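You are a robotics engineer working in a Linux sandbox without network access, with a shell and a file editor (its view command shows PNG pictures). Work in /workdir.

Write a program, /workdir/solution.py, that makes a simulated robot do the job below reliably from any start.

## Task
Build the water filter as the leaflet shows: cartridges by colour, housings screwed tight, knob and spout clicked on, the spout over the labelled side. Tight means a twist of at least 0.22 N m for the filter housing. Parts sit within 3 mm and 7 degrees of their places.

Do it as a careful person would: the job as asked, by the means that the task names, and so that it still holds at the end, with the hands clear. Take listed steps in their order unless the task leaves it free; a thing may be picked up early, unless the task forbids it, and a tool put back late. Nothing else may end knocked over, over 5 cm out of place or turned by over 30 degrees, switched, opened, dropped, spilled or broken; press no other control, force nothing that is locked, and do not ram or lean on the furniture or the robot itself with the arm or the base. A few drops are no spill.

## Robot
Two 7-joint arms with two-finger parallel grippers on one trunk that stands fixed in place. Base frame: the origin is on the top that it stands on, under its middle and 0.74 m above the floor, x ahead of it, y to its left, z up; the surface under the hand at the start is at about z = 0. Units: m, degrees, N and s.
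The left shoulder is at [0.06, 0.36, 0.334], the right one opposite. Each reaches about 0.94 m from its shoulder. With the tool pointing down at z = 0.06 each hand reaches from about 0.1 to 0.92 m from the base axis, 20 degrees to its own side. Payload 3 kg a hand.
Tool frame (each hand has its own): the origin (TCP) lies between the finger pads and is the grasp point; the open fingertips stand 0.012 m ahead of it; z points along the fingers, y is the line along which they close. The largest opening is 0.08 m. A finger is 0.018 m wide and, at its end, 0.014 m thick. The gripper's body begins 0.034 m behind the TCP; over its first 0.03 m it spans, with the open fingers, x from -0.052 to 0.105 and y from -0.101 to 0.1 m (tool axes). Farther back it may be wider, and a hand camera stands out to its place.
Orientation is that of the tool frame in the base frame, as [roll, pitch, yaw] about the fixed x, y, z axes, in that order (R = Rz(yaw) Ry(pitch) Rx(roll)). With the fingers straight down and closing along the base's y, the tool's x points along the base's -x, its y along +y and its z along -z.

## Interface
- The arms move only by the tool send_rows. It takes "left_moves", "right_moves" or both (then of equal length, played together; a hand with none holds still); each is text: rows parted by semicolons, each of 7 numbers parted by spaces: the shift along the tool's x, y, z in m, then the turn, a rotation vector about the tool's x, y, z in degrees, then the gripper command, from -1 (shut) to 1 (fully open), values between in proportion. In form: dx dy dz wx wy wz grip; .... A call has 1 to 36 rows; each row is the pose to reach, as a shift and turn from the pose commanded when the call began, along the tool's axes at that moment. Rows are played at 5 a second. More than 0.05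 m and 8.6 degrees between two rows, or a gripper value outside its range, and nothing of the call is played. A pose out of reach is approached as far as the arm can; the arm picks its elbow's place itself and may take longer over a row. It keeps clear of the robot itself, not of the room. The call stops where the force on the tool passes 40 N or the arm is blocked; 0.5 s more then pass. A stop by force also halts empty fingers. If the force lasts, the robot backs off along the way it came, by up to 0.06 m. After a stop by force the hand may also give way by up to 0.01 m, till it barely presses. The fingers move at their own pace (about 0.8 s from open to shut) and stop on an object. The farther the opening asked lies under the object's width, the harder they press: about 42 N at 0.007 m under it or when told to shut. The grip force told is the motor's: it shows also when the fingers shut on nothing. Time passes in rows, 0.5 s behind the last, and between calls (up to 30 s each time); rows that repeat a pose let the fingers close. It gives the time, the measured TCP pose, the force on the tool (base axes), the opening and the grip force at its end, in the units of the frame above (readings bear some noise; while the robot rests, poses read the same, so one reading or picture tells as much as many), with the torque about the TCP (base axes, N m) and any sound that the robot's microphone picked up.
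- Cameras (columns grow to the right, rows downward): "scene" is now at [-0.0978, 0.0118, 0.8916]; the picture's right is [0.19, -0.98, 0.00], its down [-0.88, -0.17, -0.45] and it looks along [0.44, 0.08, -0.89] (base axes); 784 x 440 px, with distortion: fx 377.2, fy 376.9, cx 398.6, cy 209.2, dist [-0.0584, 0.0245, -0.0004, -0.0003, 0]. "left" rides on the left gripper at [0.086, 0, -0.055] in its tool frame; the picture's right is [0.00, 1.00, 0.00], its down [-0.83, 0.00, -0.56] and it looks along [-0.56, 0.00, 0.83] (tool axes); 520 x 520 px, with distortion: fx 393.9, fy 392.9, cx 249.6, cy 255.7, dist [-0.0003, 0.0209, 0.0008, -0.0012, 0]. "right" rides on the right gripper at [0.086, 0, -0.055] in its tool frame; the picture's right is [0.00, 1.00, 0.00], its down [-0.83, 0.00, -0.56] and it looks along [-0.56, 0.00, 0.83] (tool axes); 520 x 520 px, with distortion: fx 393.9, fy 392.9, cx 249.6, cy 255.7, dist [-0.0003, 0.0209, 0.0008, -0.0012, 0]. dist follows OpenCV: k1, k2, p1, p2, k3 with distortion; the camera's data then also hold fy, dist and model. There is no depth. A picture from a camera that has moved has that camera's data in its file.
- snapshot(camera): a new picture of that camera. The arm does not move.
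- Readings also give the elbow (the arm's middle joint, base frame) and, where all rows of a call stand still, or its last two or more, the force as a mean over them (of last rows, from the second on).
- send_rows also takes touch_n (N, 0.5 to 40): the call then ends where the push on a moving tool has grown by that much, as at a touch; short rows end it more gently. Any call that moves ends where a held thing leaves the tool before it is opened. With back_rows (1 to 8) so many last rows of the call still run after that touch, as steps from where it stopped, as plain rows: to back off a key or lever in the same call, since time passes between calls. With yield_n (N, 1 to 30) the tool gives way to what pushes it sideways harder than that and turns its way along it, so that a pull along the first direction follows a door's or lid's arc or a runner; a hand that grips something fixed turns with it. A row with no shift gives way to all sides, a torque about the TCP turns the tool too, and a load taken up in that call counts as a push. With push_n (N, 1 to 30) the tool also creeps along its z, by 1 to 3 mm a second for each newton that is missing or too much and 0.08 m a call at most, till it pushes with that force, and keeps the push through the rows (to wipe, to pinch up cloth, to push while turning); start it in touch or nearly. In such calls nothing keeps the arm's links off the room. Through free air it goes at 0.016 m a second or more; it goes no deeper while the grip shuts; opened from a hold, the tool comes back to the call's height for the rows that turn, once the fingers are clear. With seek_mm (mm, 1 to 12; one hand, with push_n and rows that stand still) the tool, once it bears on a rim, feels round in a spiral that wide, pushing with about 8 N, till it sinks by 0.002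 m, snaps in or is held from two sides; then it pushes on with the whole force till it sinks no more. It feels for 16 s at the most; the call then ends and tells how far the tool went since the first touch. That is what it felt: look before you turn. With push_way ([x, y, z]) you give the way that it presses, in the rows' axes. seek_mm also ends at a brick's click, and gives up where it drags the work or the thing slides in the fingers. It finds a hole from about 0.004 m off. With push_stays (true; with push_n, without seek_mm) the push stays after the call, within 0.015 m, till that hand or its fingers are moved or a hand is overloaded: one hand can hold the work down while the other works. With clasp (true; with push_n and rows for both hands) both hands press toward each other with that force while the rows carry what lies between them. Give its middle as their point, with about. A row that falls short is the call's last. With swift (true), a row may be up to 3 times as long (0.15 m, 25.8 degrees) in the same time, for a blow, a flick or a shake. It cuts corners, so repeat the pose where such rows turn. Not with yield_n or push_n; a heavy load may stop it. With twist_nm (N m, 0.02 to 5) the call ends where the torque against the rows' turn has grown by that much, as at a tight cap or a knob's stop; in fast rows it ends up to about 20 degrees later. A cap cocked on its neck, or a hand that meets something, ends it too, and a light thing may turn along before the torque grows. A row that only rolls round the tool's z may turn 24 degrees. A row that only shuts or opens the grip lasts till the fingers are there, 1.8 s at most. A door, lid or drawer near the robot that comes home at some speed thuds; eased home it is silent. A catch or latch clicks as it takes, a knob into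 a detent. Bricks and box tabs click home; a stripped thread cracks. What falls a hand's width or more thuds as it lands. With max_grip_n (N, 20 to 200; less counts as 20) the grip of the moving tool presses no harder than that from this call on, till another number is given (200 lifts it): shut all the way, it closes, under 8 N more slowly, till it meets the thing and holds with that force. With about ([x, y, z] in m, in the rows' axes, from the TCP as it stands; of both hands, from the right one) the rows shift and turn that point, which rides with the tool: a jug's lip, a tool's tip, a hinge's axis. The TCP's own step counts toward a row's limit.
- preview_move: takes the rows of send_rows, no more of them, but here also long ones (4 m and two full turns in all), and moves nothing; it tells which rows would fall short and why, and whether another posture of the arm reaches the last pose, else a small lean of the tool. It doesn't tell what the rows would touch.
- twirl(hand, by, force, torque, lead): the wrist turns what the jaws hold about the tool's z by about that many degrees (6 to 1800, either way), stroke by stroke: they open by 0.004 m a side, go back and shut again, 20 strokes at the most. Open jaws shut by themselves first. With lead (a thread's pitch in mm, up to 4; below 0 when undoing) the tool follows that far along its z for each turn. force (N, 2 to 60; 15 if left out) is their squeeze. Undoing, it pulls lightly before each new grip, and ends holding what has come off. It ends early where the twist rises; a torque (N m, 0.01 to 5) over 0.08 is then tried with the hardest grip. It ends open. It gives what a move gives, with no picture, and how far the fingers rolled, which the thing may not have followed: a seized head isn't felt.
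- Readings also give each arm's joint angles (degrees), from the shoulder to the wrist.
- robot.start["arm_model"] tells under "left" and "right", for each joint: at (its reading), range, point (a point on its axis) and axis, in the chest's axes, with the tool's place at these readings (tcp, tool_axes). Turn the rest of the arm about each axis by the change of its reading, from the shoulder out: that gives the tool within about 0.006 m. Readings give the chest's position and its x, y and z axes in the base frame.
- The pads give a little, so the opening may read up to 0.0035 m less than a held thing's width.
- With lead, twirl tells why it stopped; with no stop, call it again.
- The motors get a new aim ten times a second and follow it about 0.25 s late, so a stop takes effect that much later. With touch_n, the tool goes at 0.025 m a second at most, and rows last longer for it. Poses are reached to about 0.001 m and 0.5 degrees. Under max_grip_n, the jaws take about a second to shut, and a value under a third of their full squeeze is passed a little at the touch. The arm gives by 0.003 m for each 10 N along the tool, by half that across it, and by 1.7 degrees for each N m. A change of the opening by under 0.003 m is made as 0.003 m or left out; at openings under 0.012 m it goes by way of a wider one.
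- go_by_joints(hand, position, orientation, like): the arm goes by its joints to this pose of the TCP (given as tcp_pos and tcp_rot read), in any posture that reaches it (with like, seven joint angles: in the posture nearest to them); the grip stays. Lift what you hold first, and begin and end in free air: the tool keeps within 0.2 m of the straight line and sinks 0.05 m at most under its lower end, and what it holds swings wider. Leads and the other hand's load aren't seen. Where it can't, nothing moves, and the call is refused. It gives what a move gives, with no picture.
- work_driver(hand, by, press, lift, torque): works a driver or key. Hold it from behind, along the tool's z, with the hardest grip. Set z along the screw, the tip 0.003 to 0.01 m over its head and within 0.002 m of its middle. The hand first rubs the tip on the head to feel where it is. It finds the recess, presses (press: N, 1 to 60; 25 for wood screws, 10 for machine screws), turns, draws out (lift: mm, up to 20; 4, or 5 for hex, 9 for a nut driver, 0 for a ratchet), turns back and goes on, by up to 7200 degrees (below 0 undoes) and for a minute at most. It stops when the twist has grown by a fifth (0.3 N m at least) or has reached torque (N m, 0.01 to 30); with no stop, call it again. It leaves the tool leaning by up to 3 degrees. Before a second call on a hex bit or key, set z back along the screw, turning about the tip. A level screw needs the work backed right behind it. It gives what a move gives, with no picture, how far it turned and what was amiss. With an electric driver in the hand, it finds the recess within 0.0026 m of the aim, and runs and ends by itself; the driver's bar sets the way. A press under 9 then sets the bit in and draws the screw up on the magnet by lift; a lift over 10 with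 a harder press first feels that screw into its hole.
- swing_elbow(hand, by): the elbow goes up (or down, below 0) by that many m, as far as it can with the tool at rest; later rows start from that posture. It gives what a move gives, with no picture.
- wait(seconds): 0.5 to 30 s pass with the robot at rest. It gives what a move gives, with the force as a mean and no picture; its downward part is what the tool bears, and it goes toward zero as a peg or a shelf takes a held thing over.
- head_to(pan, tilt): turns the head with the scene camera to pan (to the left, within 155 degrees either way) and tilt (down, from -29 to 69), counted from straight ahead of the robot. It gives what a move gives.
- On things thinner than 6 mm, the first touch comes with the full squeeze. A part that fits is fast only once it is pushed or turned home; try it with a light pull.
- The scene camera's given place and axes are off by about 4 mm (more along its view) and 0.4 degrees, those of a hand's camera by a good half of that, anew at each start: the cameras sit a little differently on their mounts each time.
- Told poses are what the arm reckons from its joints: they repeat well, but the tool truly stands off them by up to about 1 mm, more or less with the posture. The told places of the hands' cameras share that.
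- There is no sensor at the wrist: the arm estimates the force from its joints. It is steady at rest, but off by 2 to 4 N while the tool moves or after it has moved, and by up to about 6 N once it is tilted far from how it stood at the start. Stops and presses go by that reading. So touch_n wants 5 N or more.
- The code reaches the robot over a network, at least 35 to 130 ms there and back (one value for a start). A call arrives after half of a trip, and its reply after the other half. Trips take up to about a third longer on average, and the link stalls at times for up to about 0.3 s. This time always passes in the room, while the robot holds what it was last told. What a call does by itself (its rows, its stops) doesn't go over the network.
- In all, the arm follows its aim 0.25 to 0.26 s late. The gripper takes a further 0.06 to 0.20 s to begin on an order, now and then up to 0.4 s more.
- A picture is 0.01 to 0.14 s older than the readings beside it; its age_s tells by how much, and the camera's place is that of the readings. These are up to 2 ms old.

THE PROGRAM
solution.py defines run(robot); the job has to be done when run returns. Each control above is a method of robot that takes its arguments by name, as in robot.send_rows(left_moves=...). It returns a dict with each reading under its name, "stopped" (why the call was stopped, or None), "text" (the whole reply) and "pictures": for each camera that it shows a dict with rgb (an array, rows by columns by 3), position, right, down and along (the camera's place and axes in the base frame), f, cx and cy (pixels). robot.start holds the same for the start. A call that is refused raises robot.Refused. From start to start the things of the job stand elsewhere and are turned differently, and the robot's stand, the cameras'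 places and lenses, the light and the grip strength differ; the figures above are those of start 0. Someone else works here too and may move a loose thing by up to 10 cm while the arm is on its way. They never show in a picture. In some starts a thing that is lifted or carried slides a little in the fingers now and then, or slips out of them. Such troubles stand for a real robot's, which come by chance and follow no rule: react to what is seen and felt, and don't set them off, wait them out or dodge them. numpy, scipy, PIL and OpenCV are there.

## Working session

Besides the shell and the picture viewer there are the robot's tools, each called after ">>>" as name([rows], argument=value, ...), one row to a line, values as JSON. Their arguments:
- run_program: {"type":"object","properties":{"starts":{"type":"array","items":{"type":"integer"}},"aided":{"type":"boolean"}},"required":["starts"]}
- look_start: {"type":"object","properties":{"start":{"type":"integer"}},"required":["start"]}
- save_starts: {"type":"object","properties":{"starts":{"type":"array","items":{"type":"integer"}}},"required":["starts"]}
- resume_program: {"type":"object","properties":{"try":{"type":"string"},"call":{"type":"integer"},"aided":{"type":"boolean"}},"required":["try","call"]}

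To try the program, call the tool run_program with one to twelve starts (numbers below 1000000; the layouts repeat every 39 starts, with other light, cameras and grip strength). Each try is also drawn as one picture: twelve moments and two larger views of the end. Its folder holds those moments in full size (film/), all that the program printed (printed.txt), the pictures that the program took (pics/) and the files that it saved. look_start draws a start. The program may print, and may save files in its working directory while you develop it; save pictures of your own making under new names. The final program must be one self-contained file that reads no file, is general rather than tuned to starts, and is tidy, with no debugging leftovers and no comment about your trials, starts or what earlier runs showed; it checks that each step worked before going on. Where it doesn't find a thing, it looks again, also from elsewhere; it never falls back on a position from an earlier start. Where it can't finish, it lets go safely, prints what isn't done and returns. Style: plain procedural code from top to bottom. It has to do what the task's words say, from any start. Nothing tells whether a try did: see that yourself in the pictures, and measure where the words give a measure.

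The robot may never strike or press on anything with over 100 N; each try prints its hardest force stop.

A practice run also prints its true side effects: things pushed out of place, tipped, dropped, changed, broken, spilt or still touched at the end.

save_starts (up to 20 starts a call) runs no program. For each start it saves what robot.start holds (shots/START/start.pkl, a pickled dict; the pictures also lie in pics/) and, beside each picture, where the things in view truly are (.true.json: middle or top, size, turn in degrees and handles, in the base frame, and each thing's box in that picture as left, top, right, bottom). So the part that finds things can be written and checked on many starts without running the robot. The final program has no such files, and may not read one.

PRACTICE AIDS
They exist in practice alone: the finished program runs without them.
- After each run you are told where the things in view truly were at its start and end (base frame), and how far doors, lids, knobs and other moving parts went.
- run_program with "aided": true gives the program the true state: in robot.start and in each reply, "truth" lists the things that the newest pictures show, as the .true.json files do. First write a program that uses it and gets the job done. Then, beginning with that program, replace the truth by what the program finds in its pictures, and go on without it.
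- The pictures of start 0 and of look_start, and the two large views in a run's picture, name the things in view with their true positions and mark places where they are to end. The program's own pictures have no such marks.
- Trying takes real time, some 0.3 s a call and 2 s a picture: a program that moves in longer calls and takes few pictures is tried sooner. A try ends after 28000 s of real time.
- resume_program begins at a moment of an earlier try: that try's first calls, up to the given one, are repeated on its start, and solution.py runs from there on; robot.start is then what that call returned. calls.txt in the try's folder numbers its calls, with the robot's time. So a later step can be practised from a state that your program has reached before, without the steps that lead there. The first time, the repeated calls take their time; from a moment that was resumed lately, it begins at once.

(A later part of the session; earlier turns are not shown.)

View /workdir/runs/031_start202/film.png

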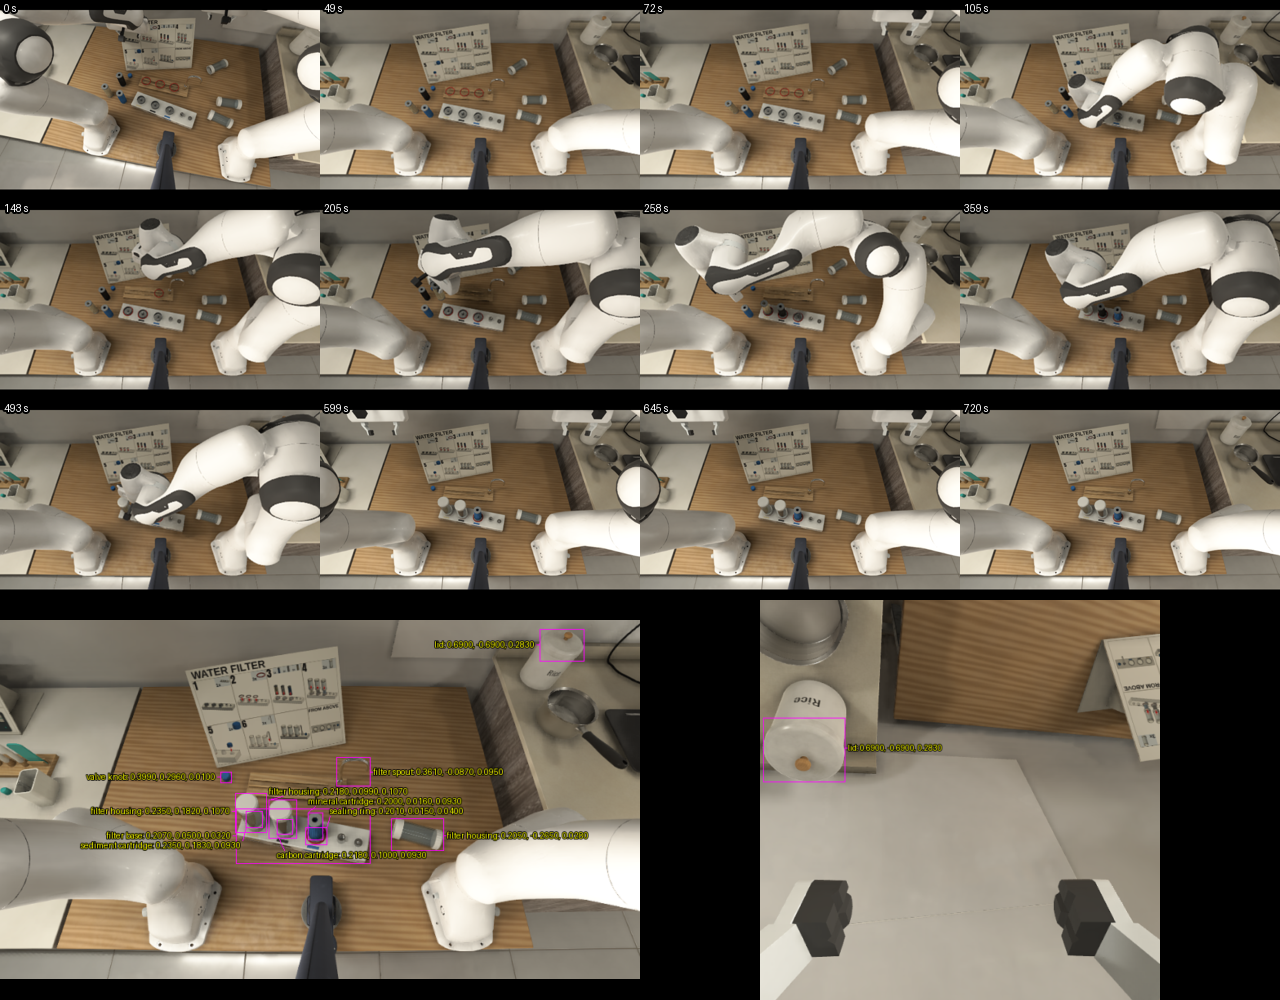

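```bash
cd /workdir; cat src/p5.py
```

```text
# ---------------------------------------------------------------------------------- finding things
# A clue is (colour, points in the thing's frame, the way that they face).

def all_round(colour, points):
    return colour, points, points * 0


def on_top(colour, points):
    return colour, points, points * 0 + [0, 0, 1]


def on_side(colour, radius, *heights):
    points = circles(*[(radius, z) for z in heights], count=12)
    return colour, points, points * [1, 1, 0] / radius


def on_ends(colour, radius, height):
    points = circles((radius, 0), (radius, height), count=10)
    return colour, points, np.sign(points - height / 2) * [0, 0, 1]


def both(*clues):
    return clues[0][0], *(np.vstack([clue[part] for clue in clues]) for part in (1, 2))


def standing(kind):
    """A stance is (resting pose, the turns to try, more clues)."""
    colour, points, normals = on_side('wood', SIZE[kind][0] + 0.014, 0)
    return np.eye(4), [0], [(colour, points, normals + [0, 0, 0.3])]


def lying(kind):
    radius, height = SIZE[kind]
    around = np.vstack([grid(0, [-radius - 0.014, radius + 0.014], np.linspace(0, height, 4)),
                        grid(0, [-0.01, 0.01], [-0.02, height + 0.02])])
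    return (shift(z=radius) @ turn(Y, 90) @ shift(z=-height / 2), np.arange(0, 180, 12),
            [('wood', around, around * 0 + [-1, 0, 0])])


def cartridge_clues(colour):
    return [on_side(colour, 0.018, 0.056), on_side(colour, 0.018, 0.012, 0.035, 0.077, 0.1),
            both(on_ends('grey', 0.013, 0.112), on_side('grey', 0.0185, 0.002, 0.11)),
            on_ends('dark', 0.002, 0.112)]


SPOUT_LINE = np.vstack([grid(0, 0, np.arange(0.02, 0.12, 0.015)),
                        (ARCH @ turn(Y, np.arange(0, 200, 15)) @ [-0.035, 0, 0, 1])[:, :3]])
CLUES = {
    'leaflet': [on_top('other', apply(LEAFLET_FRONT, grid(0, [-0.02, 0.02], [0.03, 0.1, 0.2]))),
                on_top('edge', apply(LEAFLET_FRONT, np.vstack([
                    grid(0, [-0.21, 0.21], np.linspace(0, 0.297, 8)),
                    grid(0, np.linspace(-0.21, 0.21, 8), [0, 0.297])]))),
                on_top('pale', apply(LEAFLET_FRONT, grid(0, np.linspace(-0.2, 0.2, 9), [0.01, 0.29]))),
                on_top('wood', np.vstack([grid(-0.11, np.linspace(-0.2, 0.2, 9), 0),
                                          grid([-0.09, -0.06, -0.03], [-0.24, 0.24], 0)]))],
    'base': [on_top('grey', circles((0.015, 0.036), (0.035, 0.036), count=6)),
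             on_top('grey', grid(np.linspace(-0.17, 0.17, 9), [-0.036, 0.036], 0.036)),
             on_top('wood', np.vstack([grid(np.linspace(-0.17, 0.17, 6), [-0.068, 0.068], 0.02),
                                       grid([-0.2, 0.2], [-0.03, 0, 0.03], 0.02)])),
             on_top('pale', grid([-0.172, -0.092, -0.008, 0.075, 0.128, 0.172], [-0.02, 0.02], 0.036)),
             on_top('dark', np.vstack([circles((0.014, 0.05), x=x, count=6) for x in NECKS]))],
    'board': [on_top('edge', circles((0.005, 0.02), (0.012, 0.02), count=6)),
              *[on_top('red', circles((0.026, 0.024), x=x, count=8)) for x in RINGS_ON_BOARD],
              on_top('wood', grid(np.linspace(-0.14, 0.14, 6), [-0.034, 0.034], 0.012)),
              on_top('edge', np.vstack([grid(np.linspace(-0.15, 0.15, 10), [-0.04, 0.04], 0.012),
                                        grid([-0.15, 0.15], np.linspace(-0.04, 0.04, 10), 0.012)])),
              on_top('edge', grid(np.linspace(-0.14, 0.09, 8), [-0.012, 0.012], 0.02)),
              *[on_top(colour, apply(HOLDERS['board'] @ turn(Y, SPOUT_LEAN), SPOUT_LINE))
                for colour in ('edge', 'other')]],
    'ring': [on_top('red', circles((0.026, 0.004), count=24))],
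    'housing': [on_side('grey', 0.027, 0.055, 0.075),
                both(on_side('pale', 0.028, 0.005, 0.015), on_top('pale', circles((0.027, 0.02), count=6))),
                both(on_side('pale', 0.028, 0.116, 0.124), on_top('pale', circles((0.02, 0.13), count=12))),
                on_side('other', 0.026, 0.03, 0.05, 0.08, 0.1), on_side('dark', 0.026, 0.04, 0.065, 0.09)],
    'knob': [both(on_side('blue', 0.013, 0.004, 0.014), on_ends('blue', 0.008, 0.02))],
    'spout': [all_round('thin', SPOUT_LINE[4:5]), all_round('thin', SPOUT_LINE[:7]),
              all_round('thin', SPOUT_LINE[7:]), all_round('other', SPOUT_LINE)],
    **{f'{colour} cartridge': cartridge_clues(colour) for colour in COLOURS},
}
STANCES = {
    'leaflet': [(np.eye(4), np.arange(-50, 51, 5), [])],
    'base': [(np.eye(4), np.arange(0, 360, 8), [])],
    'board': [(np.eye(4), np.arange(0, 360, 8), [])],
    'ring': [(np.eye(4), [0], [])],
    'cartridge': [standing('cartridge'), lying('cartridge')],
    'housing': [standing('housing'), lying('housing')],
    'knob': [standing('knob')],
    'spout': [(shift(z=0.0072) @ turn(X, side * 92.3) @ shift(z=-0.08), np.arange(0, 360, 10), [])
              for side in (1, -1)],
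}
LEVEL_BONUS = {'ring': 0.08, 'cartridge': 0.1, 'housing': 0.08, 'knob': 0.1, 'spout': 0.08}
ASKEW = {'ring': ([0, 12, 24, 36, 50], 0), 'spout': ([60, 75, 90, 105, 120], [-115, -90, -65, 65, 90, 115])}


def hide(view, solids, grow=0.008, before=0.04):
    """Note, for every third pixel, how far the view is free: up to a little before these solids."""
    if 'free' not in view:
        height, width = view['image'].shape[:2]
        pixels = grid(np.arange(1, width + 1, 3), np.arange(1, height + 1, 3), 0)[:, None, :2]
        lens = np.array([[view['f'], 0, view['cx']], [0, view['fy'], view['cy']], [0, 0, 1]])
        rays = cv2.undistortPoints(pixels.copy(), lens, np.array(view['dist']))[:, 0]
        rays = np.c_[rays, np.ones(len(rays))] @ view['pose'][:3, :3].T
        view['rays'] = rays / length(rays)[:, None]
        view['free'] = np.full(((width + 2) // 3, (height + 2) // 3), np.inf)
    hit = first_hit(view['pose'][:3, 3], view['rays'], solids, grow) - before
    view['free'] = np.minimum(view['free'], hit.reshape(view['free'].shape))


def in_batches(function, rows, size):
    return np.concatenate([function(some) for some in np.array_split(rows, len(rows) // size + 1)])


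def agreement(views, clue, poses, blur):
    """For each pose, how much of a clue's colour the pictures show at its points."""
    colour, points, normals = clue
    maps = [cv2.GaussianBlur(view['maps'][colour], (0, 0), blur) for view in views]
    bias = (length(normals) == 0) - 0.15

    def score(poses):
        places, facing = apply(poses, points), normals @ np.swapaxes(poses[:, :3, :3], 1, 2)
        total, weight = 0.002 * len(points), 0.02 * len(points)
        for view, shown in zip(views, maps):
            pixels = project(view, places)
            inside = in_frame(view, pixels)
            u, v = (np.rint(pixels[..., i] * inside).astype(int) for i in (0, 1))
            rays = view['pose'][:3, 3] - places
            far = length(rays)
            seen = (np.einsum('...i,...i', facing, rays) / far + bias).clip(0)
            seen *= inside & (view['free'][u // 3, v // 3] > far)
            total += (seen * shown[v, u]).sum(1)
            weight += seen.sum(1)
        return total / weight

    return in_batches(score, poses, 12000 // len(points))


def search(views, clues, stance, turns, spots, allowed=lambda poses: np.ones(len(poses))):
    """The pose that fits the clues best, and how well, from 0 to 1.

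    The stance is tried at the spots with the given turns, each a yaw, a tilt and a roll.
    """
    def poses(guesses):
        yaw, tilt, roll = guesses[:, 3:].T
        return shift(*guesses[:, :3].T) @ turn(Z, yaw) @ turn(Y, tilt) @ turn(Z, roll) @ stance

    random, varies = state['random'], np.ptp(turns, axis=0) > 0
    score = agreement(views, clues[0], shift(*spots.T) @ stance, 3)
    spots = spots[np.argsort(-score)[:min(2500, (score > 0.4 * score.max()).sum())]]
    pairs = random.permutation(len(spots) * len(turns))[:100000]
    guesses = np.c_[spots[pairs // len(turns)], turns[pairs % len(turns)]]
    scatter = np.r_[0.005, 0.005, 0.005 * varies[1], varies * [3, 5, 10]]
    for blur, spread in ((3, 1.0), *[(2, 0.6)] * (1 + 4 * varies[1]), (1.2, 0.3), (1, 0.15), (0.8, 0)):
        tried = in_batches(poses, guesses, 2000)
        score = in_batches(allowed, tried, 2000)
        for clue in clues[1:] + clues[:1]:
            score = score * (agreement(views, clue, tried, blur) + 0.02)
            best = np.argsort(-score)[:max(1500, len(score) // 3)]
            guesses, tried, score = guesses[best], tried[best], score[best]
        if spread:
            guesses = np.repeat(guesses[:75], 20, 0)
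            guesses += random.normal(0, spread, guesses.shape) * scatter
    return tried[0], score[0] ** (1 / len(clues))


def table_limits(views):
    """The table's far, right and left edges."""
    xs, ys = np.arange(0.2, 1.0, 0.01), np.arange(-0.9, 0.9, 0.01)
    shown = agreement(views, on_top('wood', np.zeros((1, 3))), shift(*grid(xs, ys, 0).T), 1)
    wood = cv2.morphologyEx((shown > 0.6).reshape(len(xs), -1).astype(np.uint8), cv2.MORPH_OPEN,
                            np.ones((4, 4)))
    across = ys[wood[:45].mean(0) > 0.25]
    along = xs[wood[:, (ys > across.min()) & (ys < across.max())].mean(1) > 0.25]
    return along.max(), across.min(), across.max()


def carry(name, pose):
    """Give a thing a new pose, and with it those that ride on it."""
    motion = pose @ inverse(things[name]['pose'])
    for other, thing in things.items():
        if other == name or thing['on'] == name:
            thing['pose'] = motion @ thing['pose']


def middle_of(name):
    thing = things[name]
    return (thing['pose'] @ shift(z=MIDDLE.get(thing['kind'], 0)))[:3, 3]


def in_holder(name):
    return name == 'spout' and tilt_of(things[name]['pose']) < 10


def hole_below(views, pose):
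    """Above zero if the pictures show the knob's hole at its underside, below zero if at its top."""
    total, weight = 0, 1
    for view, end in itertools.product(views, (0, 1)):
        face, side = pose @ shift(z=end * SIZE['knob'][1]), 2 * end - 1
        ray = view['pose'][:3, 3] - face[:3, 3]
        facing = max(side * face[:3, Z] @ ray / length(ray) - 0.25, 0) / length(ray)
        points = apply(face, circles((0.0012, 0), (0.008, 0), count=8))
        light, blue = (sample(view, view['maps'][colour], points) for colour in ('light', 'blue'))
        if len(light) == 16 and blue[8:].mean() > 0.5:
            total -= side * facing * (np.clip(light[8:].mean() - light[:8].mean(), 0, 0.3) - 0.15)
            weight += facing
    return total / weight


def lifted_clear(name, pose):
    """The pose, raised a little if the thing would else stick in what it lies on."""
    shape, solids = apply(pose, SKINS[things[name]['kind']]), surroundings(name)
    lift = next((z for z in np.arange(0, 0.006, 0.001)
                 if distance(shape + [0, 0, z], solids).min() > 0.001), 0)
    return shift(z=lift) @ pose


def best_fit(views, name, spread):
    """Fit a thing's outlines in the ways that it can have moved; gives its pose and the share."""
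    kind, pose = things[name]['kind'], things[name]['pose']
    hiding, lost = solids_of(all_but(name)), name in state['lost']
    if in_holder(name):
        pose, _, share = fit(views, kind, pose, shift(*pose[:3, 3]), [0.0003, 0.0003, 0, 0.5, 0.5, 6], hiding)
        note('fit', name, [(pose, 0, share)])
        return pose, share
    frame, starts, fits = shift(*middle_of(name)), [pose], []
    if kind == 'housing' or (kind == 'knob' and lost):
        starts.append(pose @ shift(z=SIZE[kind][1]) @ turn(Y, 180))
    spin = 0 if kind in SIZE and abs(pose[Z, Z]) > 0.999 else (2400 if kind == 'knob' else 400) * spread
    for start in starts:
        pose, _, share = fit(views, kind, start, frame, [spread, spread, 0, 0, 0, spin], hiding)
        if lost:
            askew, _, more = fit(views, kind, start, frame, [spread] * 3 + [1500 * spread] * 3, hiding)
            note('fit', name, [(pose, 0, share), (askew, 0, more)])
            if more > share + LEVEL_BONUS[kind]:
                pose, share = lifted_clear(name, askew), more
        fits.append((share + (5 * hole_below(views, pose) if kind == 'knob' else 0), pose, share))
    note('fit', name, [(f[1], 0, f[2]) for f in fits])
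    return max(fits, key=lambda found: found[0])[1:]


def kind_of(name):
    return next(word for word in name.split() if word in SOLIDS)


def clues_of(name):
    return CLUES.get(name) or CLUES[kind_of(name)]


def spots_on_table(heights):
    far, right, left = state['table']
    return grid(np.arange(0.05, far, 0.01), np.arange(right + 0.02, left - 0.02, 0.01), heights)


def holder_places(name):
    """Where the spout may stand, as (pose, what it rides on)."""
    lost = name in state['lost']
    holders = [holder for holder in HOLDERS if holder in things and (lost or holder == 'board')]
    return [(things[holder]['pose'] @ HOLDERS[holder] @ turn(Z, yaw) @ turn(Y, SPOUT_LEAN),
             'board' if holder == 'board' else None)
            for holder in holders for yaw in (range(0, 360, 20) if lost else [0])]


def level_places(views, name):
    """Where a thing may rest in its usual ways: some poses for each spot, the likeliest spot first."""
    kind, lost, spots = kind_of(name), name in state['lost'], spots_on_table(0)
    if name == 'spout':
        yield holder_places(name)
    if 'board' in things:
        spots[distance(spots + [0, 0, 0.01], solids_of(['board'])) < 0.005, Z] = 0.02
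    taken = solids_of(all_but('board', name, *riders(name))) + STAND
    spots = spots[distance(spots + [0, 0, 0.004], taken) > 0.005]
    for _ in range(4 if lost or name != 'spout' else 0):
        pose, score = max((search(views, clues_of(name) + more, stance, grid(yaws, 0, 0), spots)
                           for stance, yaws, more in STANCES[kind]), key=lambda found: found[1])
        note('find', name, score)
        if score < 0.42:
            return
        poses = [pose]
        if lost and kind == 'knob':
            poses += list(pose @ turn(Z, np.arange(0, 180, 30)) @ lying(kind)[0])
        yield [(one, 'board' if pose[Z, 3] == 0.02 else None) for one in poses]
        spots = spots[length(spots - (pose @ shift(z=MIDDLE.get(kind, 0)))[:3, 3] * [1, 1, 0]) > 0.06]


def supports(name):
    """The things on which this one can come to lie so that the pictures show them as one."""
    return [other for other in all_but(name)
            if other in HOLDERS or (kind_of(other), kind_of(name)) == ('cartridge', 'housing')]


def unburied(name, poses):
    """Near one for poses in which the thing does not stick in what it lies on."""
    shape = SKINS[kind_of(name)]
    points = apply(poses, shape[np.linspace(0, len(shape) - 1, 9).astype(int)])
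    depth = np.minimum(distance(points, solids_of(supports(name)), 0.001), points[..., Z])
    return ramp(depth, -0.008, -0.002).mean(-1) ** 2


def askew_places(views, name, near):
    """Where a thing may lie after a fall, on or against others: near its last place, or anywhere."""
    kind, under, places = kind_of(name), supports(name), []
    views = [{key: view[key] for key in view if key != 'free'} for view in views]
    for view in views:
        hide(view, solids_of(under), 0.003, 0)
        hide(view, view['robot'] + solids_of(all_but(*under)), 0.005, 1)
    spots = spots_on_table(np.arange(0.005, 0.12, 0.012))
    spots = spots[(length(spots[:, :2] - state['lost'][name]) < 0.17) == near]
    turns = grid(np.arange(0, 360, 12), *ASKEW.get(kind, (np.arange(0, 91, 15), 0)))
    for _ in range(3):
        if len(spots):
            pose, score = search(views, clues_of(name), shift(z=-MIDDLE[kind]), turns, spots,
                                 lambda poses: unburied(name, poses))
            note('find', name, score)
            spots = spots[length(spots - (pose @ shift(z=MIDDLE[kind]))[:3, 3]) > (0.025 if near else 0.08)]
            places += [(pose, None)] * bool(score > 0.4)
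    return places


def find(views, name):
    """Search the pictures for a thing, and add it to the things if it is there."""
    kind, lost = kind_of(name), name in state['lost']

    def measured(places, bonus):
        for pose, on in places:
            things[name] = {'kind': kind, 'pose': pose, 'on': on}
            fitted, share = best_fit(views, name, 0.003)
            del things[name]
            if share > 0.33:
                yield share * (1 if bonus else unburied(name, fitted)) + bonus, fitted, on
            elif not lost:
                yield 0, pose, on

    found = []
    for places in level_places(views, name):
        found += measured(places, LEVEL_BONUS.get(kind, 1))
        if kind != 'spout' and any(merit > 0.55 for merit, _, _ in found):
            break
    for near in (True, False):
        if lost and (near or not any(merit > 0.52 for merit, _, _ in found)):
            found += measured(askew_places(views, name, near), 0)
    if found:
        _, pose, on = max(found, key=lambda place: place[0])
        things[name] = {'kind': kind, 'pose': pose, 'on': on}
```

```bash
cd /workdir; cat src/p6.py
```

```text
# ---------------------------------------------------------------------------------- planning
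# A hold is a thing's pose in the tool's frame, a grip the tool's pose in the thing's frame.

def grasp(kind, lean, depth):
    """The hold of a thing taken this far under its top, which leans toward the camera."""
    return turn(Y, -lean) @ turn(X, 180) @ shift(z=depth - SIZE[kind][1])


def long_holds(kind, depth):
    """The holds of a cartridge or a housing: from the top first, then ever more from the side."""
    foot = SIZE[kind][1] - 0.012
    ways = [(0, depth), (25, 0.012), (-25, 0.012), (45, 0.012), (-45, 0.01), (-60, 0.012), (75, 0.012),
            (90, 0.012), (90, 0.03), (90, 0.05), (-90, 0.06), (90, 0.085), (-90, 0.1), (-105, foot),
            (120, foot), (135, foot)]
    return [grasp(kind, *way) for way in ways]


ALONG_SPOUT = [*shift(z=np.array([0.085, 0.065, 0.11])),
               *ARCH @ turn(Y, np.arange(0, 181, 30)) @ shift(-0.035)]
HOLDS = {
    'ring': [shift(0, side * 0.026, FINGERTIP) @ turn(X, 180) for side in (1, -1)],
    'cartridge': long_holds('cartridge', 0.015),
    'housing': long_holds('housing', 0.011),
    'knob': [grasp('knob', *way) for way in (
        (0, 0.003), (20, 0.003), (-20, 0.003), (35, 0.003), (-45, 0.007), (70, 0.008), (90, 0.01),
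        (160, 0.016), (180, 0.017), (55, 0.005), (200, 0.017))],
    'spout': [*[turn(Z, yaw) @ turn(Y, 180) @ shift(-0.003, 0, -0.138) for yaw in (0, 180)],
              *[turn(Z, yaw) @ shift(z=0.0065) @ turn(Y, 90) @ turn(Z, side) @ inverse(frame)
                for yaw in (0, 180) for frame in ALONG_SPOUT for side in (90, -90)]],
}
OPENING = {'nothing': 0, 'ring': 0.014, 'cartridge': 0.053, 'housing': 0.071, 'knob': 0.042, 'spout': 0.028}
SKINS = {kind: skin(SOLIDS[kind], 0.016) for kind in HOLDS}
FINGER_SKINS = {kind: skin(fingers(opening), 0.01).clip(None, [1, 1, 0.009 if kind == 'spout' else 0.011])
                for kind, opening in OPENING.items()}
BODY_SKIN = skin(GRIPPER_BODY, 0.016)
SAFE_HEIGHT = 0.215
NO_SITE = {'cost': np.inf}


def cheapest(sites):
    return min(sites, key=lambda site: site['cost'], default=NO_SITE)


def first_site(sites):
    return next((site for site in sites if site['cost'] < np.inf), NO_SITE)


def riders(*names):
    return [name for name, thing in things.items() if thing['on'] in names]


def surroundings(*ignored):
    """The table, the wall, what stands beside the table, and the things."""
    far, right, left = state['table']
    room = [block((-1, 2), (-2, 2), (-1, -0.003)), block((far, 2), (-2, 2), (-1, 2)),
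            block((0.1, 2), (-2, right - 0.03), (-1, 0.3)), block((0.1, 2), (left + 0.05, 2), (-1, 0.3))]
    return room + solids_of(all_but(*ignored))


def parked(hand, place):
    """The posture in which an arm leaves most room to the other one, which works at this place."""
    away = place[:2] - [0.06, -0.36 * MIRROR[hand]]
    facing = np.degrees(np.arctan2(MIRROR[hand] * away[Y], away[X])).clip(-30, 80)
    return PARKED + (length(away) < 0.3) * (facing - PARKED[0]) * np.array([1, 0, -1, 0, 0, 0, 0])


def ball_gap(centres, radii, other_centres, other_radii):
    square = ((centres ** 2).sum(-1)[..., None] + (other_centres ** 2).sum(-1)[..., None, :]
              - 2 * centres @ np.swapaxes(other_centres, -1, -2))
    return (np.sqrt(abs(square)) - radii[:, None] - other_radii).min((-1, -2))


def arm_room(hand, posture, solids, other_posture, last_link=7):
    """The room that an arm has to spare from the solids and the robot; below zero is too little."""
    balls, other = arm_balls(hand, posture), arm_balls(OTHER[hand], other_posture)
    moving, outer, inner = BALL_LINK > 2, BALL_LINK > 4, BALL_LINK < 3
    counted = moving & (BALL_LINK <= last_link)
    to_other, to_itself = (0.02, -0.005) if state['daring'] else (0.035, 0.015)
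    return np.min([
        (distance(balls[:, counted], solids) - BALL_RADIUS[counted]).min(1) - 0.008,
        (distance(balls[:, moving], STAND[:2]) - BALL_RADIUS[moving]).min(1) - 0.008,
        ball_gap(balls[:, moving], BALL_RADIUS[moving], other, BALL_RADIUS) - to_other,
        ball_gap(balls[:, outer], BALL_RADIUS[outer], balls[:, inner], BALL_RADIUS[inner]) - to_itself,
        np.minimum(posture - LOWEST, HIGHEST - posture).min(1) * 0.01 - 0.02], 0)


def strain(hand, posture):
    """A cost that favours a high elbow, and joints far from their limits and near where they are."""
    margin = np.minimum(posture - LOWEST, HIGHEST - posture).clip(0)
    return ((0.4 / (margin + 2)).sum(1) + 0.001 * abs(posture[:, 2])
            + 0.0004 * abs(posture - joints(hand)).max(1) + 0.66 - links(hand, posture)[:, 4, Z, 3])


def gripper_room(kind, tools, path, solids, finger_solids):
    """The room that the open gripper has to spare along a path of shifts from each tool pose."""
    room = np.where((abs(tools[:, Z, Y]) < 0.3) & (tools[:, Z, Z] < 0.1), 1.0, -1.0)
    for points, near, margin in ((FINGER_SKINS[kind], finger_solids, 0.002),
                                 (BODY_SKIN, solids, 0.005 if state['daring'] else 0.009)):
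        for offset in path:
            if room.max() > 0:
                gaps = distance(apply(tools[room > 0], points) + offset, near + STAND, 0.04)
                room[room > 0] = np.minimum(room[room > 0], gaps.min(1) - margin)
    return room


def turning_room(hand, posture, index, way, tools, room, solids, other):
    """How many degrees the tool can go on from each posture through a circle of poses."""
    free, span = True, 0
    for step in range(1, 12):
        at = (index + way * step) % len(tools)
        posture, arrived = follow(hand, posture, tools[at])
        free = (free & arrived & (room[at] > 0) & (arm_room(hand, posture, solids, other, 6) > 0)
                & (np.minimum(posture - LOWEST, HIGHEST - posture)[:, 6] > 15))
        span = span + free * 360 / len(tools)
    return span


def arm_site(hand, tools, room, solids, rises, enough, aside, screwing=False):
    """The best of these tool poses for an arm to come straight down to, move aside from, and go up.

    A site gives the posture to begin from, at one of the rises that are high enough, and for
    screwing the turn back and ahead.
    """
    other = parked(OTHER[hand], tools[:, :3, 3].mean(0))
    found = [postures(hand, tool) if spare > 0 else np.zeros((0, 7)) for tool, spare in zip(tools, room)]
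    index, low = np.repeat(np.arange(len(tools)), [len(some) for some in found]), np.vstack(found)
    if not len(low):
        return NO_SITE
    whim = state['whim'] * (state['random'].random(len(tools)) + state['random'].random())
    cost = (0.002 / (abs(room) + 0.002) + abs(tools[:, Z, Y]) + whim)[index] + strain(hand, low)
    best = np.argsort(cost)[:400]
    spare = arm_room(hand, low[best], solids, other, 6)
    order = np.argsort(cost[best] + 0.002 / spare.clip(1e-9))[:40]
    index, low, cost, spare = index[best[order]], low[best[order]], cost[best[order]], spare[order]
    back = ahead = 0 * cost
    if screwing:
        back, ahead = (turning_room(hand, low, index, way, tools, room, solids, other) for way in (1, -1))
        cost += 100 / (back + ahead + 1e-9)

    def step(posture, offset):
        posture, arrived = follow(hand, posture, shift(*offset) @ tools[index])
        spare[:] = np.minimum(spare, arm_room(hand, posture, solids, other, 6)) * arrived
        return posture

    site, high, beside = NO_SITE, low, low
    for part in (0.25, 0.5, 0.75, 1) if aside.any() else ():
        beside = step(beside, part * aside)
    for offset, will_do in zip(rises[1:], enough[1:]):
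        if spare.max() <= 0:
            break
        high = step(high, offset)
        if aside.any():
            beside = step(beside, offset + aside)
        free = will_do & (spare > 0) & (arm_room(hand, high, solids, other) > -0.005)
        total = (cost + 0.002 / (spare.clip(0) + 0.003) + 0.5 * strain(hand, high)
                 + 10 * (rises[-1] - offset)[Z] + np.where(free, 0, np.inf))
        best = total.argmin()
        if total[best] < min(site['cost'], 5):
            site = {'cost': total[best], 'hand': hand, 'tool': tools[index[best]], 'above': high[best],
                    'aside': aside, 'other': other, 'back': back[best], 'ahead': ahead[best]}
    return site


def about_thing(site, name, pose, hold):
    if site is NO_SITE:
        return site
    return dict(site, name=name, pose=pose, hold=hold, grip=inverse(pose) @ site['tool'])


def best_site(hand, name, pose, hold, screwing=False, turns=np.arange(0, 360, 15), aside=np.zeros(3),
              on_base=False):
    """The best site for a hand to hold a thing at this pose, and to draw it aside before lifting."""
    kind = things[name]['kind']
    shape, solids = apply(pose, SKINS[kind]), surroundings(name)
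    rises = grid(0, 0, np.linspace(0, 0.1 if screwing else SAFE_HEIGHT - shape[:, Z].min(), 7))
    enough = rises[:, Z] > 0.07
    drawn = [part * aside + [0, 0, 0.006] for part in (0.5, 1) if aside.any()]
    way_out = np.vstack([rises[1:] + aside, *drawn])
    if not screwing:
        above = surroundings(name, 'base', *riders('base')) if on_base else solids
        if distance(shape + way_out[:, None], above, 0.01).min() < 0.003:
            return NO_SITE
        enough &= distance(shape + aside + rises[:, None], solids, 0.03).min(1) > 0.02
    tools = pose @ turn(Z, turns if kind in SIZE else [0]) @ inverse(hold)
    path = [*rises[[0, 1, 2, 4, 6]], *(way_out if aside.any() else [])]
    room = gripper_room(kind, tools, path, solids, surroundings(name, 'base') if on_base else solids)
    site = arm_site(hand, tools, room, solids, rises, enough, aside, screwing)
    return about_thing(site, name, pose, hold)


def fitting_site(hand, name, place, hold):
    """The site for fitting a thing; none if it hangs too slanted in the fingers."""
    if hold[Z, Z] > (-0.3 if name == 'knob' else -0.87):
        return NO_SITE
    return best_site(hand, name, things['base']['pose'] @ place, hold, on_base=True)


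def can_take(name, pose, takers):
    """Whether one of these pairs of a hand and a hold can take the thing with ease at this pose."""
    return any(best_site(hand, name, pose, hold)['cost'] < 1.5 for hand, hold in takers)


def holder_site(hand, hold):
    """A site for standing the spout loosely in a holder from which a hand can take it by its arch."""
    sites, solids = [], surroundings('spout')
    for holder, yaw in itertools.product([name for name in HOLDERS if name in things], range(0, 360, 15)):
        pose = things[holder]['pose'] @ HOLDERS[holder] @ turn(Z, yaw)
        site, tool = best_site(hand, 'spout', pose, hold), pose @ inverse(hold)
        way_back = grid(0, 0, [0, 0.05, 0.1, 0.15]) - 0.03 * tool[:3, Z]
        if (site['cost'] < 2 and gripper_room('spout', tool[None], way_back, solids, solids)[0] > 0
                and can_take('spout', pose, itertools.product(HANDS, HOLDS['spout'][:2]))):
            sites.append(dict(site, holder=holder))
    return cheapest(sites)


def resting_stances(kind, upright):
    """The ways to put a thing down; a knob may be let go slanted, and tips over by itself."""
    if kind == 'knob':
        tipping = shift(z=0.026) @ turn(Y, 22 if upright else 112) @ shift(z=-0.01)
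        return np.array([np.eye(4)] * upright + list(turn(Z, np.arange(0, 360, 90)) @ tipping))
    if kind == 'spout':
        ways = [shift(z=0.009) @ turn(X, side) @ shift(z=-0.08) for side in (90, -90)] + [np.eye(4)]
        return turn(Z, np.arange(0, 360, 45))[:, None] @ ways
    return np.eye(4)[None] if upright else turn(Z, np.arange(0, 360, 90)) @ lying(kind)[0]


def resting_site(hand, name, hold, place, upright):
    """A site in free room on the table, upright only where a hand can take the thing on from there."""
    kind = things[name]['kind']
    if kind == 'spout' and upright:
        return holder_site(hand, hold)
    table, grips = surroundings(*things), turn(Z, np.array([0, 180])) @ inverse(hold)
    stances = [stance for stance in resting_stances(kind, upright).reshape(-1, 4, 4)
               if gripper_room(kind, stance @ grips, [[0.4, 0, 0]], table, table).max() > 0]
    goes_on = stances and upright and place is not None
    takers = [(one, top) for top in HOLDS[kind][:2] for one in HANDS
              if goes_on and fitting_site(one, name, place, top)['cost'] < np.inf]
    far, right, left = state['table']
    spots = grid(np.arange(0.2, far - 0.12, 0.03), np.arange(right + 0.1, left - 0.1, 0.03), 0)
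    solids = solids_of(all_but(name)) + STAND
    room = np.min([distance(spots + [0, 0, z], solids, 0.1 if upright else 0.2) for z in (0.02, 0.12)], 0)
    goal = (things['base']['pose'] @ (place if goes_on else np.eye(4)))[:3, 3]
    cost = (0.3 * length(spots - goal) + 0.3 * length(spots - middle_of(name)) - 3 * room
            + abs(length(spots - [0.06, -0.36 * MIRROR[hand], 0]) - 0.45))
    cost[room < (0.055 if upright else 0.09)] = np.inf
    for _ in range(10):
        if cost.min() < np.inf:
            spot = spots[cost.argmin()]
            cost[length(spots - spot) < 0.08] = np.inf
            for stance in stances:
                site = best_site(hand, name, shift(*spot) @ stance, hold)
                if site['cost'] < 2 and (not goes_on or can_take(name, shift(*spot), takers)):
                    return site
    return NO_SITE


def picking_site(names, place):
    """Choose one of the things, a hand and a hold: to fit it at once, or else to put it better."""
    for asides in (np.zeros((1, 3)), circles((0.035, 0), (0.07, 0), count=8)):
        picks, best = [], NO_SITE
        for name in sorted(names, key=lambda name: round(tilt_of(things[name]['pose']) / 90)):
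            for hold, hand in itertools.product(HOLDS[things[name]['kind']], HANDS):
                if best['cost'] > 1.2 or best['hold'] is hold:
                    site = first_site(best_site(hand, name, things[name]['pose'], hold, aside=aside)
                                      for aside in asides)
                    if site['cost'] < np.inf:
                        picks.append(site)
                        more = fitting_site(hand, name, place, hold)['cost'] + 3 * (1 + hold[Z, Z])
                        whole = dict(site, cost=site['cost'] + more, easy=site['cost'] < 1.6)
                        best = cheapest([best, whole])
            if best.get('easy'):
                return best
        for upright, site in itertools.product((True, False), sorted(picks, key=lambda site: site['cost'])):
            if upright or (best is NO_SITE and tilt_of(site['pose']) > 45):
                if resting_site(site['hand'], site['name'], site['hold'], place, upright)['cost'] < np.inf:
                    return site
        if best is not NO_SITE:
            return best
    return NO_SITE


def shoves(name):
    """Sites for pushing a thing with the shut fingers: a ring from inside, others from behind."""
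    pose, kind, middle = things[name]['pose'], kind_of(name), middle_of(name)
    shape, solids, with_it = apply(pose, SKINS[kind]), surroundings(name), surroundings()
    around, rises = solids[1:] + STAND, grid(0, 0, np.linspace(0, 0.18, 7))
    leans = turn(Y, np.array([0, 20, -20, 40, 60]))[:, None] @ turn(X, 180)
    attitudes = turn(Z, np.arange(0, 360, 15))[:, None, None] @ leans
    rolls = kind != 'ring' and tilt_of(pose) > 45
    axis = np.degrees(np.arctan2(pose[Y, Z], pose[X, Z]))
    for yaw in range(0, 360, 90 if rolls else 30):
        frame = shift(*middle) @ turn(Z, axis + yaw)
        way, lengthwise = frame[:3, X], rolls and yaw % 180 == 0
        behind = 0 if kind == 'ring' else ((middle - shape) @ way).max() + 0.019
        beside = np.array([0, -1, 1]) * (0.03 if rolls and not lengthwise else 0.007)
        starts = frame @ shift(-behind, beside, FINGERTIP + (0.4 * SIZE[kind][0] if lengthwise else 0))
        tools = (starts[:, None, None, None] @ attitudes).reshape(-1, 4, 4)
        room = gripper_room('nothing', tools, rises, with_it, with_it)
        for far in np.arange(0.03, 0.19, 0.03):
            aside = (far + 0.007) * way
            tools, room = tools[room > 0], room[room > 0]
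            gaps = distance(shape + far * way + [0, 0, 0.003], around)
            if not len(tools) or gaps.min() < -0.002:
                break
            stretch = [aside - 0.015 * way, aside]
            room = np.minimum(room, gripper_room('nothing', tools, stretch, solids, solids))
            ending = np.minimum(room, gripper_room('nothing', tools, rises + aside, solids, solids))
            site = cheapest(arm_site(hand, tools, ending, solids, rises, rises[:, Z] > 0.07, aside)
                            for hand in HANDS)
            if site is not NO_SITE:
                site.update(shoved=shift(*far * way) @ pose, room=gaps.mean())
                yield about_thing(site, name, pose, None)


def shoving_site(names, place):
    """A site for pushing one of the things to where a hand can take it, or at least to more room."""
    low = [name for name in names if kind_of(name) in SIZE and middle_of(name)[Z] < 0.05]
    sites = sorted((site for name in low for site in shoves(name)),
                   key=lambda site: 0.03 * site['cost'] + 0.1 * length(site['aside']) - site['room'])
    for site in sites[:12]:
        things[site['name']]['pose'] = site['shoved']
        taken = picking_site([site['name']], place) is not NO_SITE
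        things[site['name']]['pose'] = site['pose']
        if taken:
            return site
    return first_site(sites)


def screwing_site(name):
    site = NO_SITE
    for hold in HOLDS['housing'][:3]:
        if site['cost'] > 1.8:
            site = cheapest([site] + [best_site(hand, name, things[name]['pose'], hold, True, on_base=True)
                                      for hand in HANDS])
    return site


def route(hand, goal):
    """Postures between which the arm, with its load, can go straight to the goal."""
    load = state['load'] if state['load'] and state['load']['hand'] == hand else None
    solids = surroundings(*[load['name']] if load else [])
    start, other, random = joints(hand), joints(OTHER[hand]), state['random']

    def room(posture):
        spare = arm_room(hand, posture, solids, other)
        if load:
            shape = apply(tool_at(hand, posture) @ load['hold'], SKINS[things[load['name']]['kind']])
            inner = BALL_LINK < 5
            spare = np.min([
                spare, distance(shape, solids + STAND).min(1) - 0.015,
                ball_gap(arm_balls(hand, posture)[:, inner], BALL_RADIUS[inner], shape, 0.015),
                ball_gap(arm_balls(OTHER[hand], other), BALL_RADIUS, shape, 0.015)], 0)
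        return spare

    def passable(first, second):
        steps = np.arange(int(abs(first - second).max() / 2) + 3)
        spare = room(np.linspace(first, second, len(steps)))
        need = np.minimum(spare[0] + 0.001 * steps, spare[-1] + 0.001 * steps[::-1])
        return (spare > np.minimum(need - 0.004, 0.008)).all()

    def way_out(posture):
        trail = [posture]
        for _ in range(8):
            near = trail[-1] + random.normal(0, 5, (30, 7))
            trail.append(near[room(near).argmax()])
        return trail

    if passable(start, goal):
        return [goal]
    for _ in range(6):
        first, last = way_out(start), way_out(goal)
        middles = np.vstack([np.linspace(start, goal, 100), np.linspace(first[-1], last[-1], 100),
                             np.linspace(first[-1], OVERHEAD, 100), np.linspace(last[-1], OVERHEAD, 100)])
        middles += random.normal(0, 1, middles.shape) * random.uniform(3, 30, (len(middles), 1))
        nodes = np.vstack([start, goal, first[2::2], last[2::2], middles[room(middles) > 0.025]])
        tight = 0.06 - room(nodes).clip(0, 0.06)
        cost = length(nodes[:, None] - nodes) ** 1.2 * (1 + 10 * (tight[:, None] + tight)) + 60
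        for _ in range(100):
            before = dijkstra(cost, indices=1, return_predecessors=True)[1]
            path = [0]
            while before[path[-1]] >= 0:
                path.append(before[path[-1]])
            legs = zip(path, path[1:])
            blocked = next(((a, b) for a, b in legs if not passable(nodes[a], nodes[b])), None)
            if blocked:
                cost[blocked] = cost[blocked[::-1]] = np.inf
            elif path[-1] == 1:
                return nodes[path[1:]]
    raise Trouble('the arm has no free way')
```

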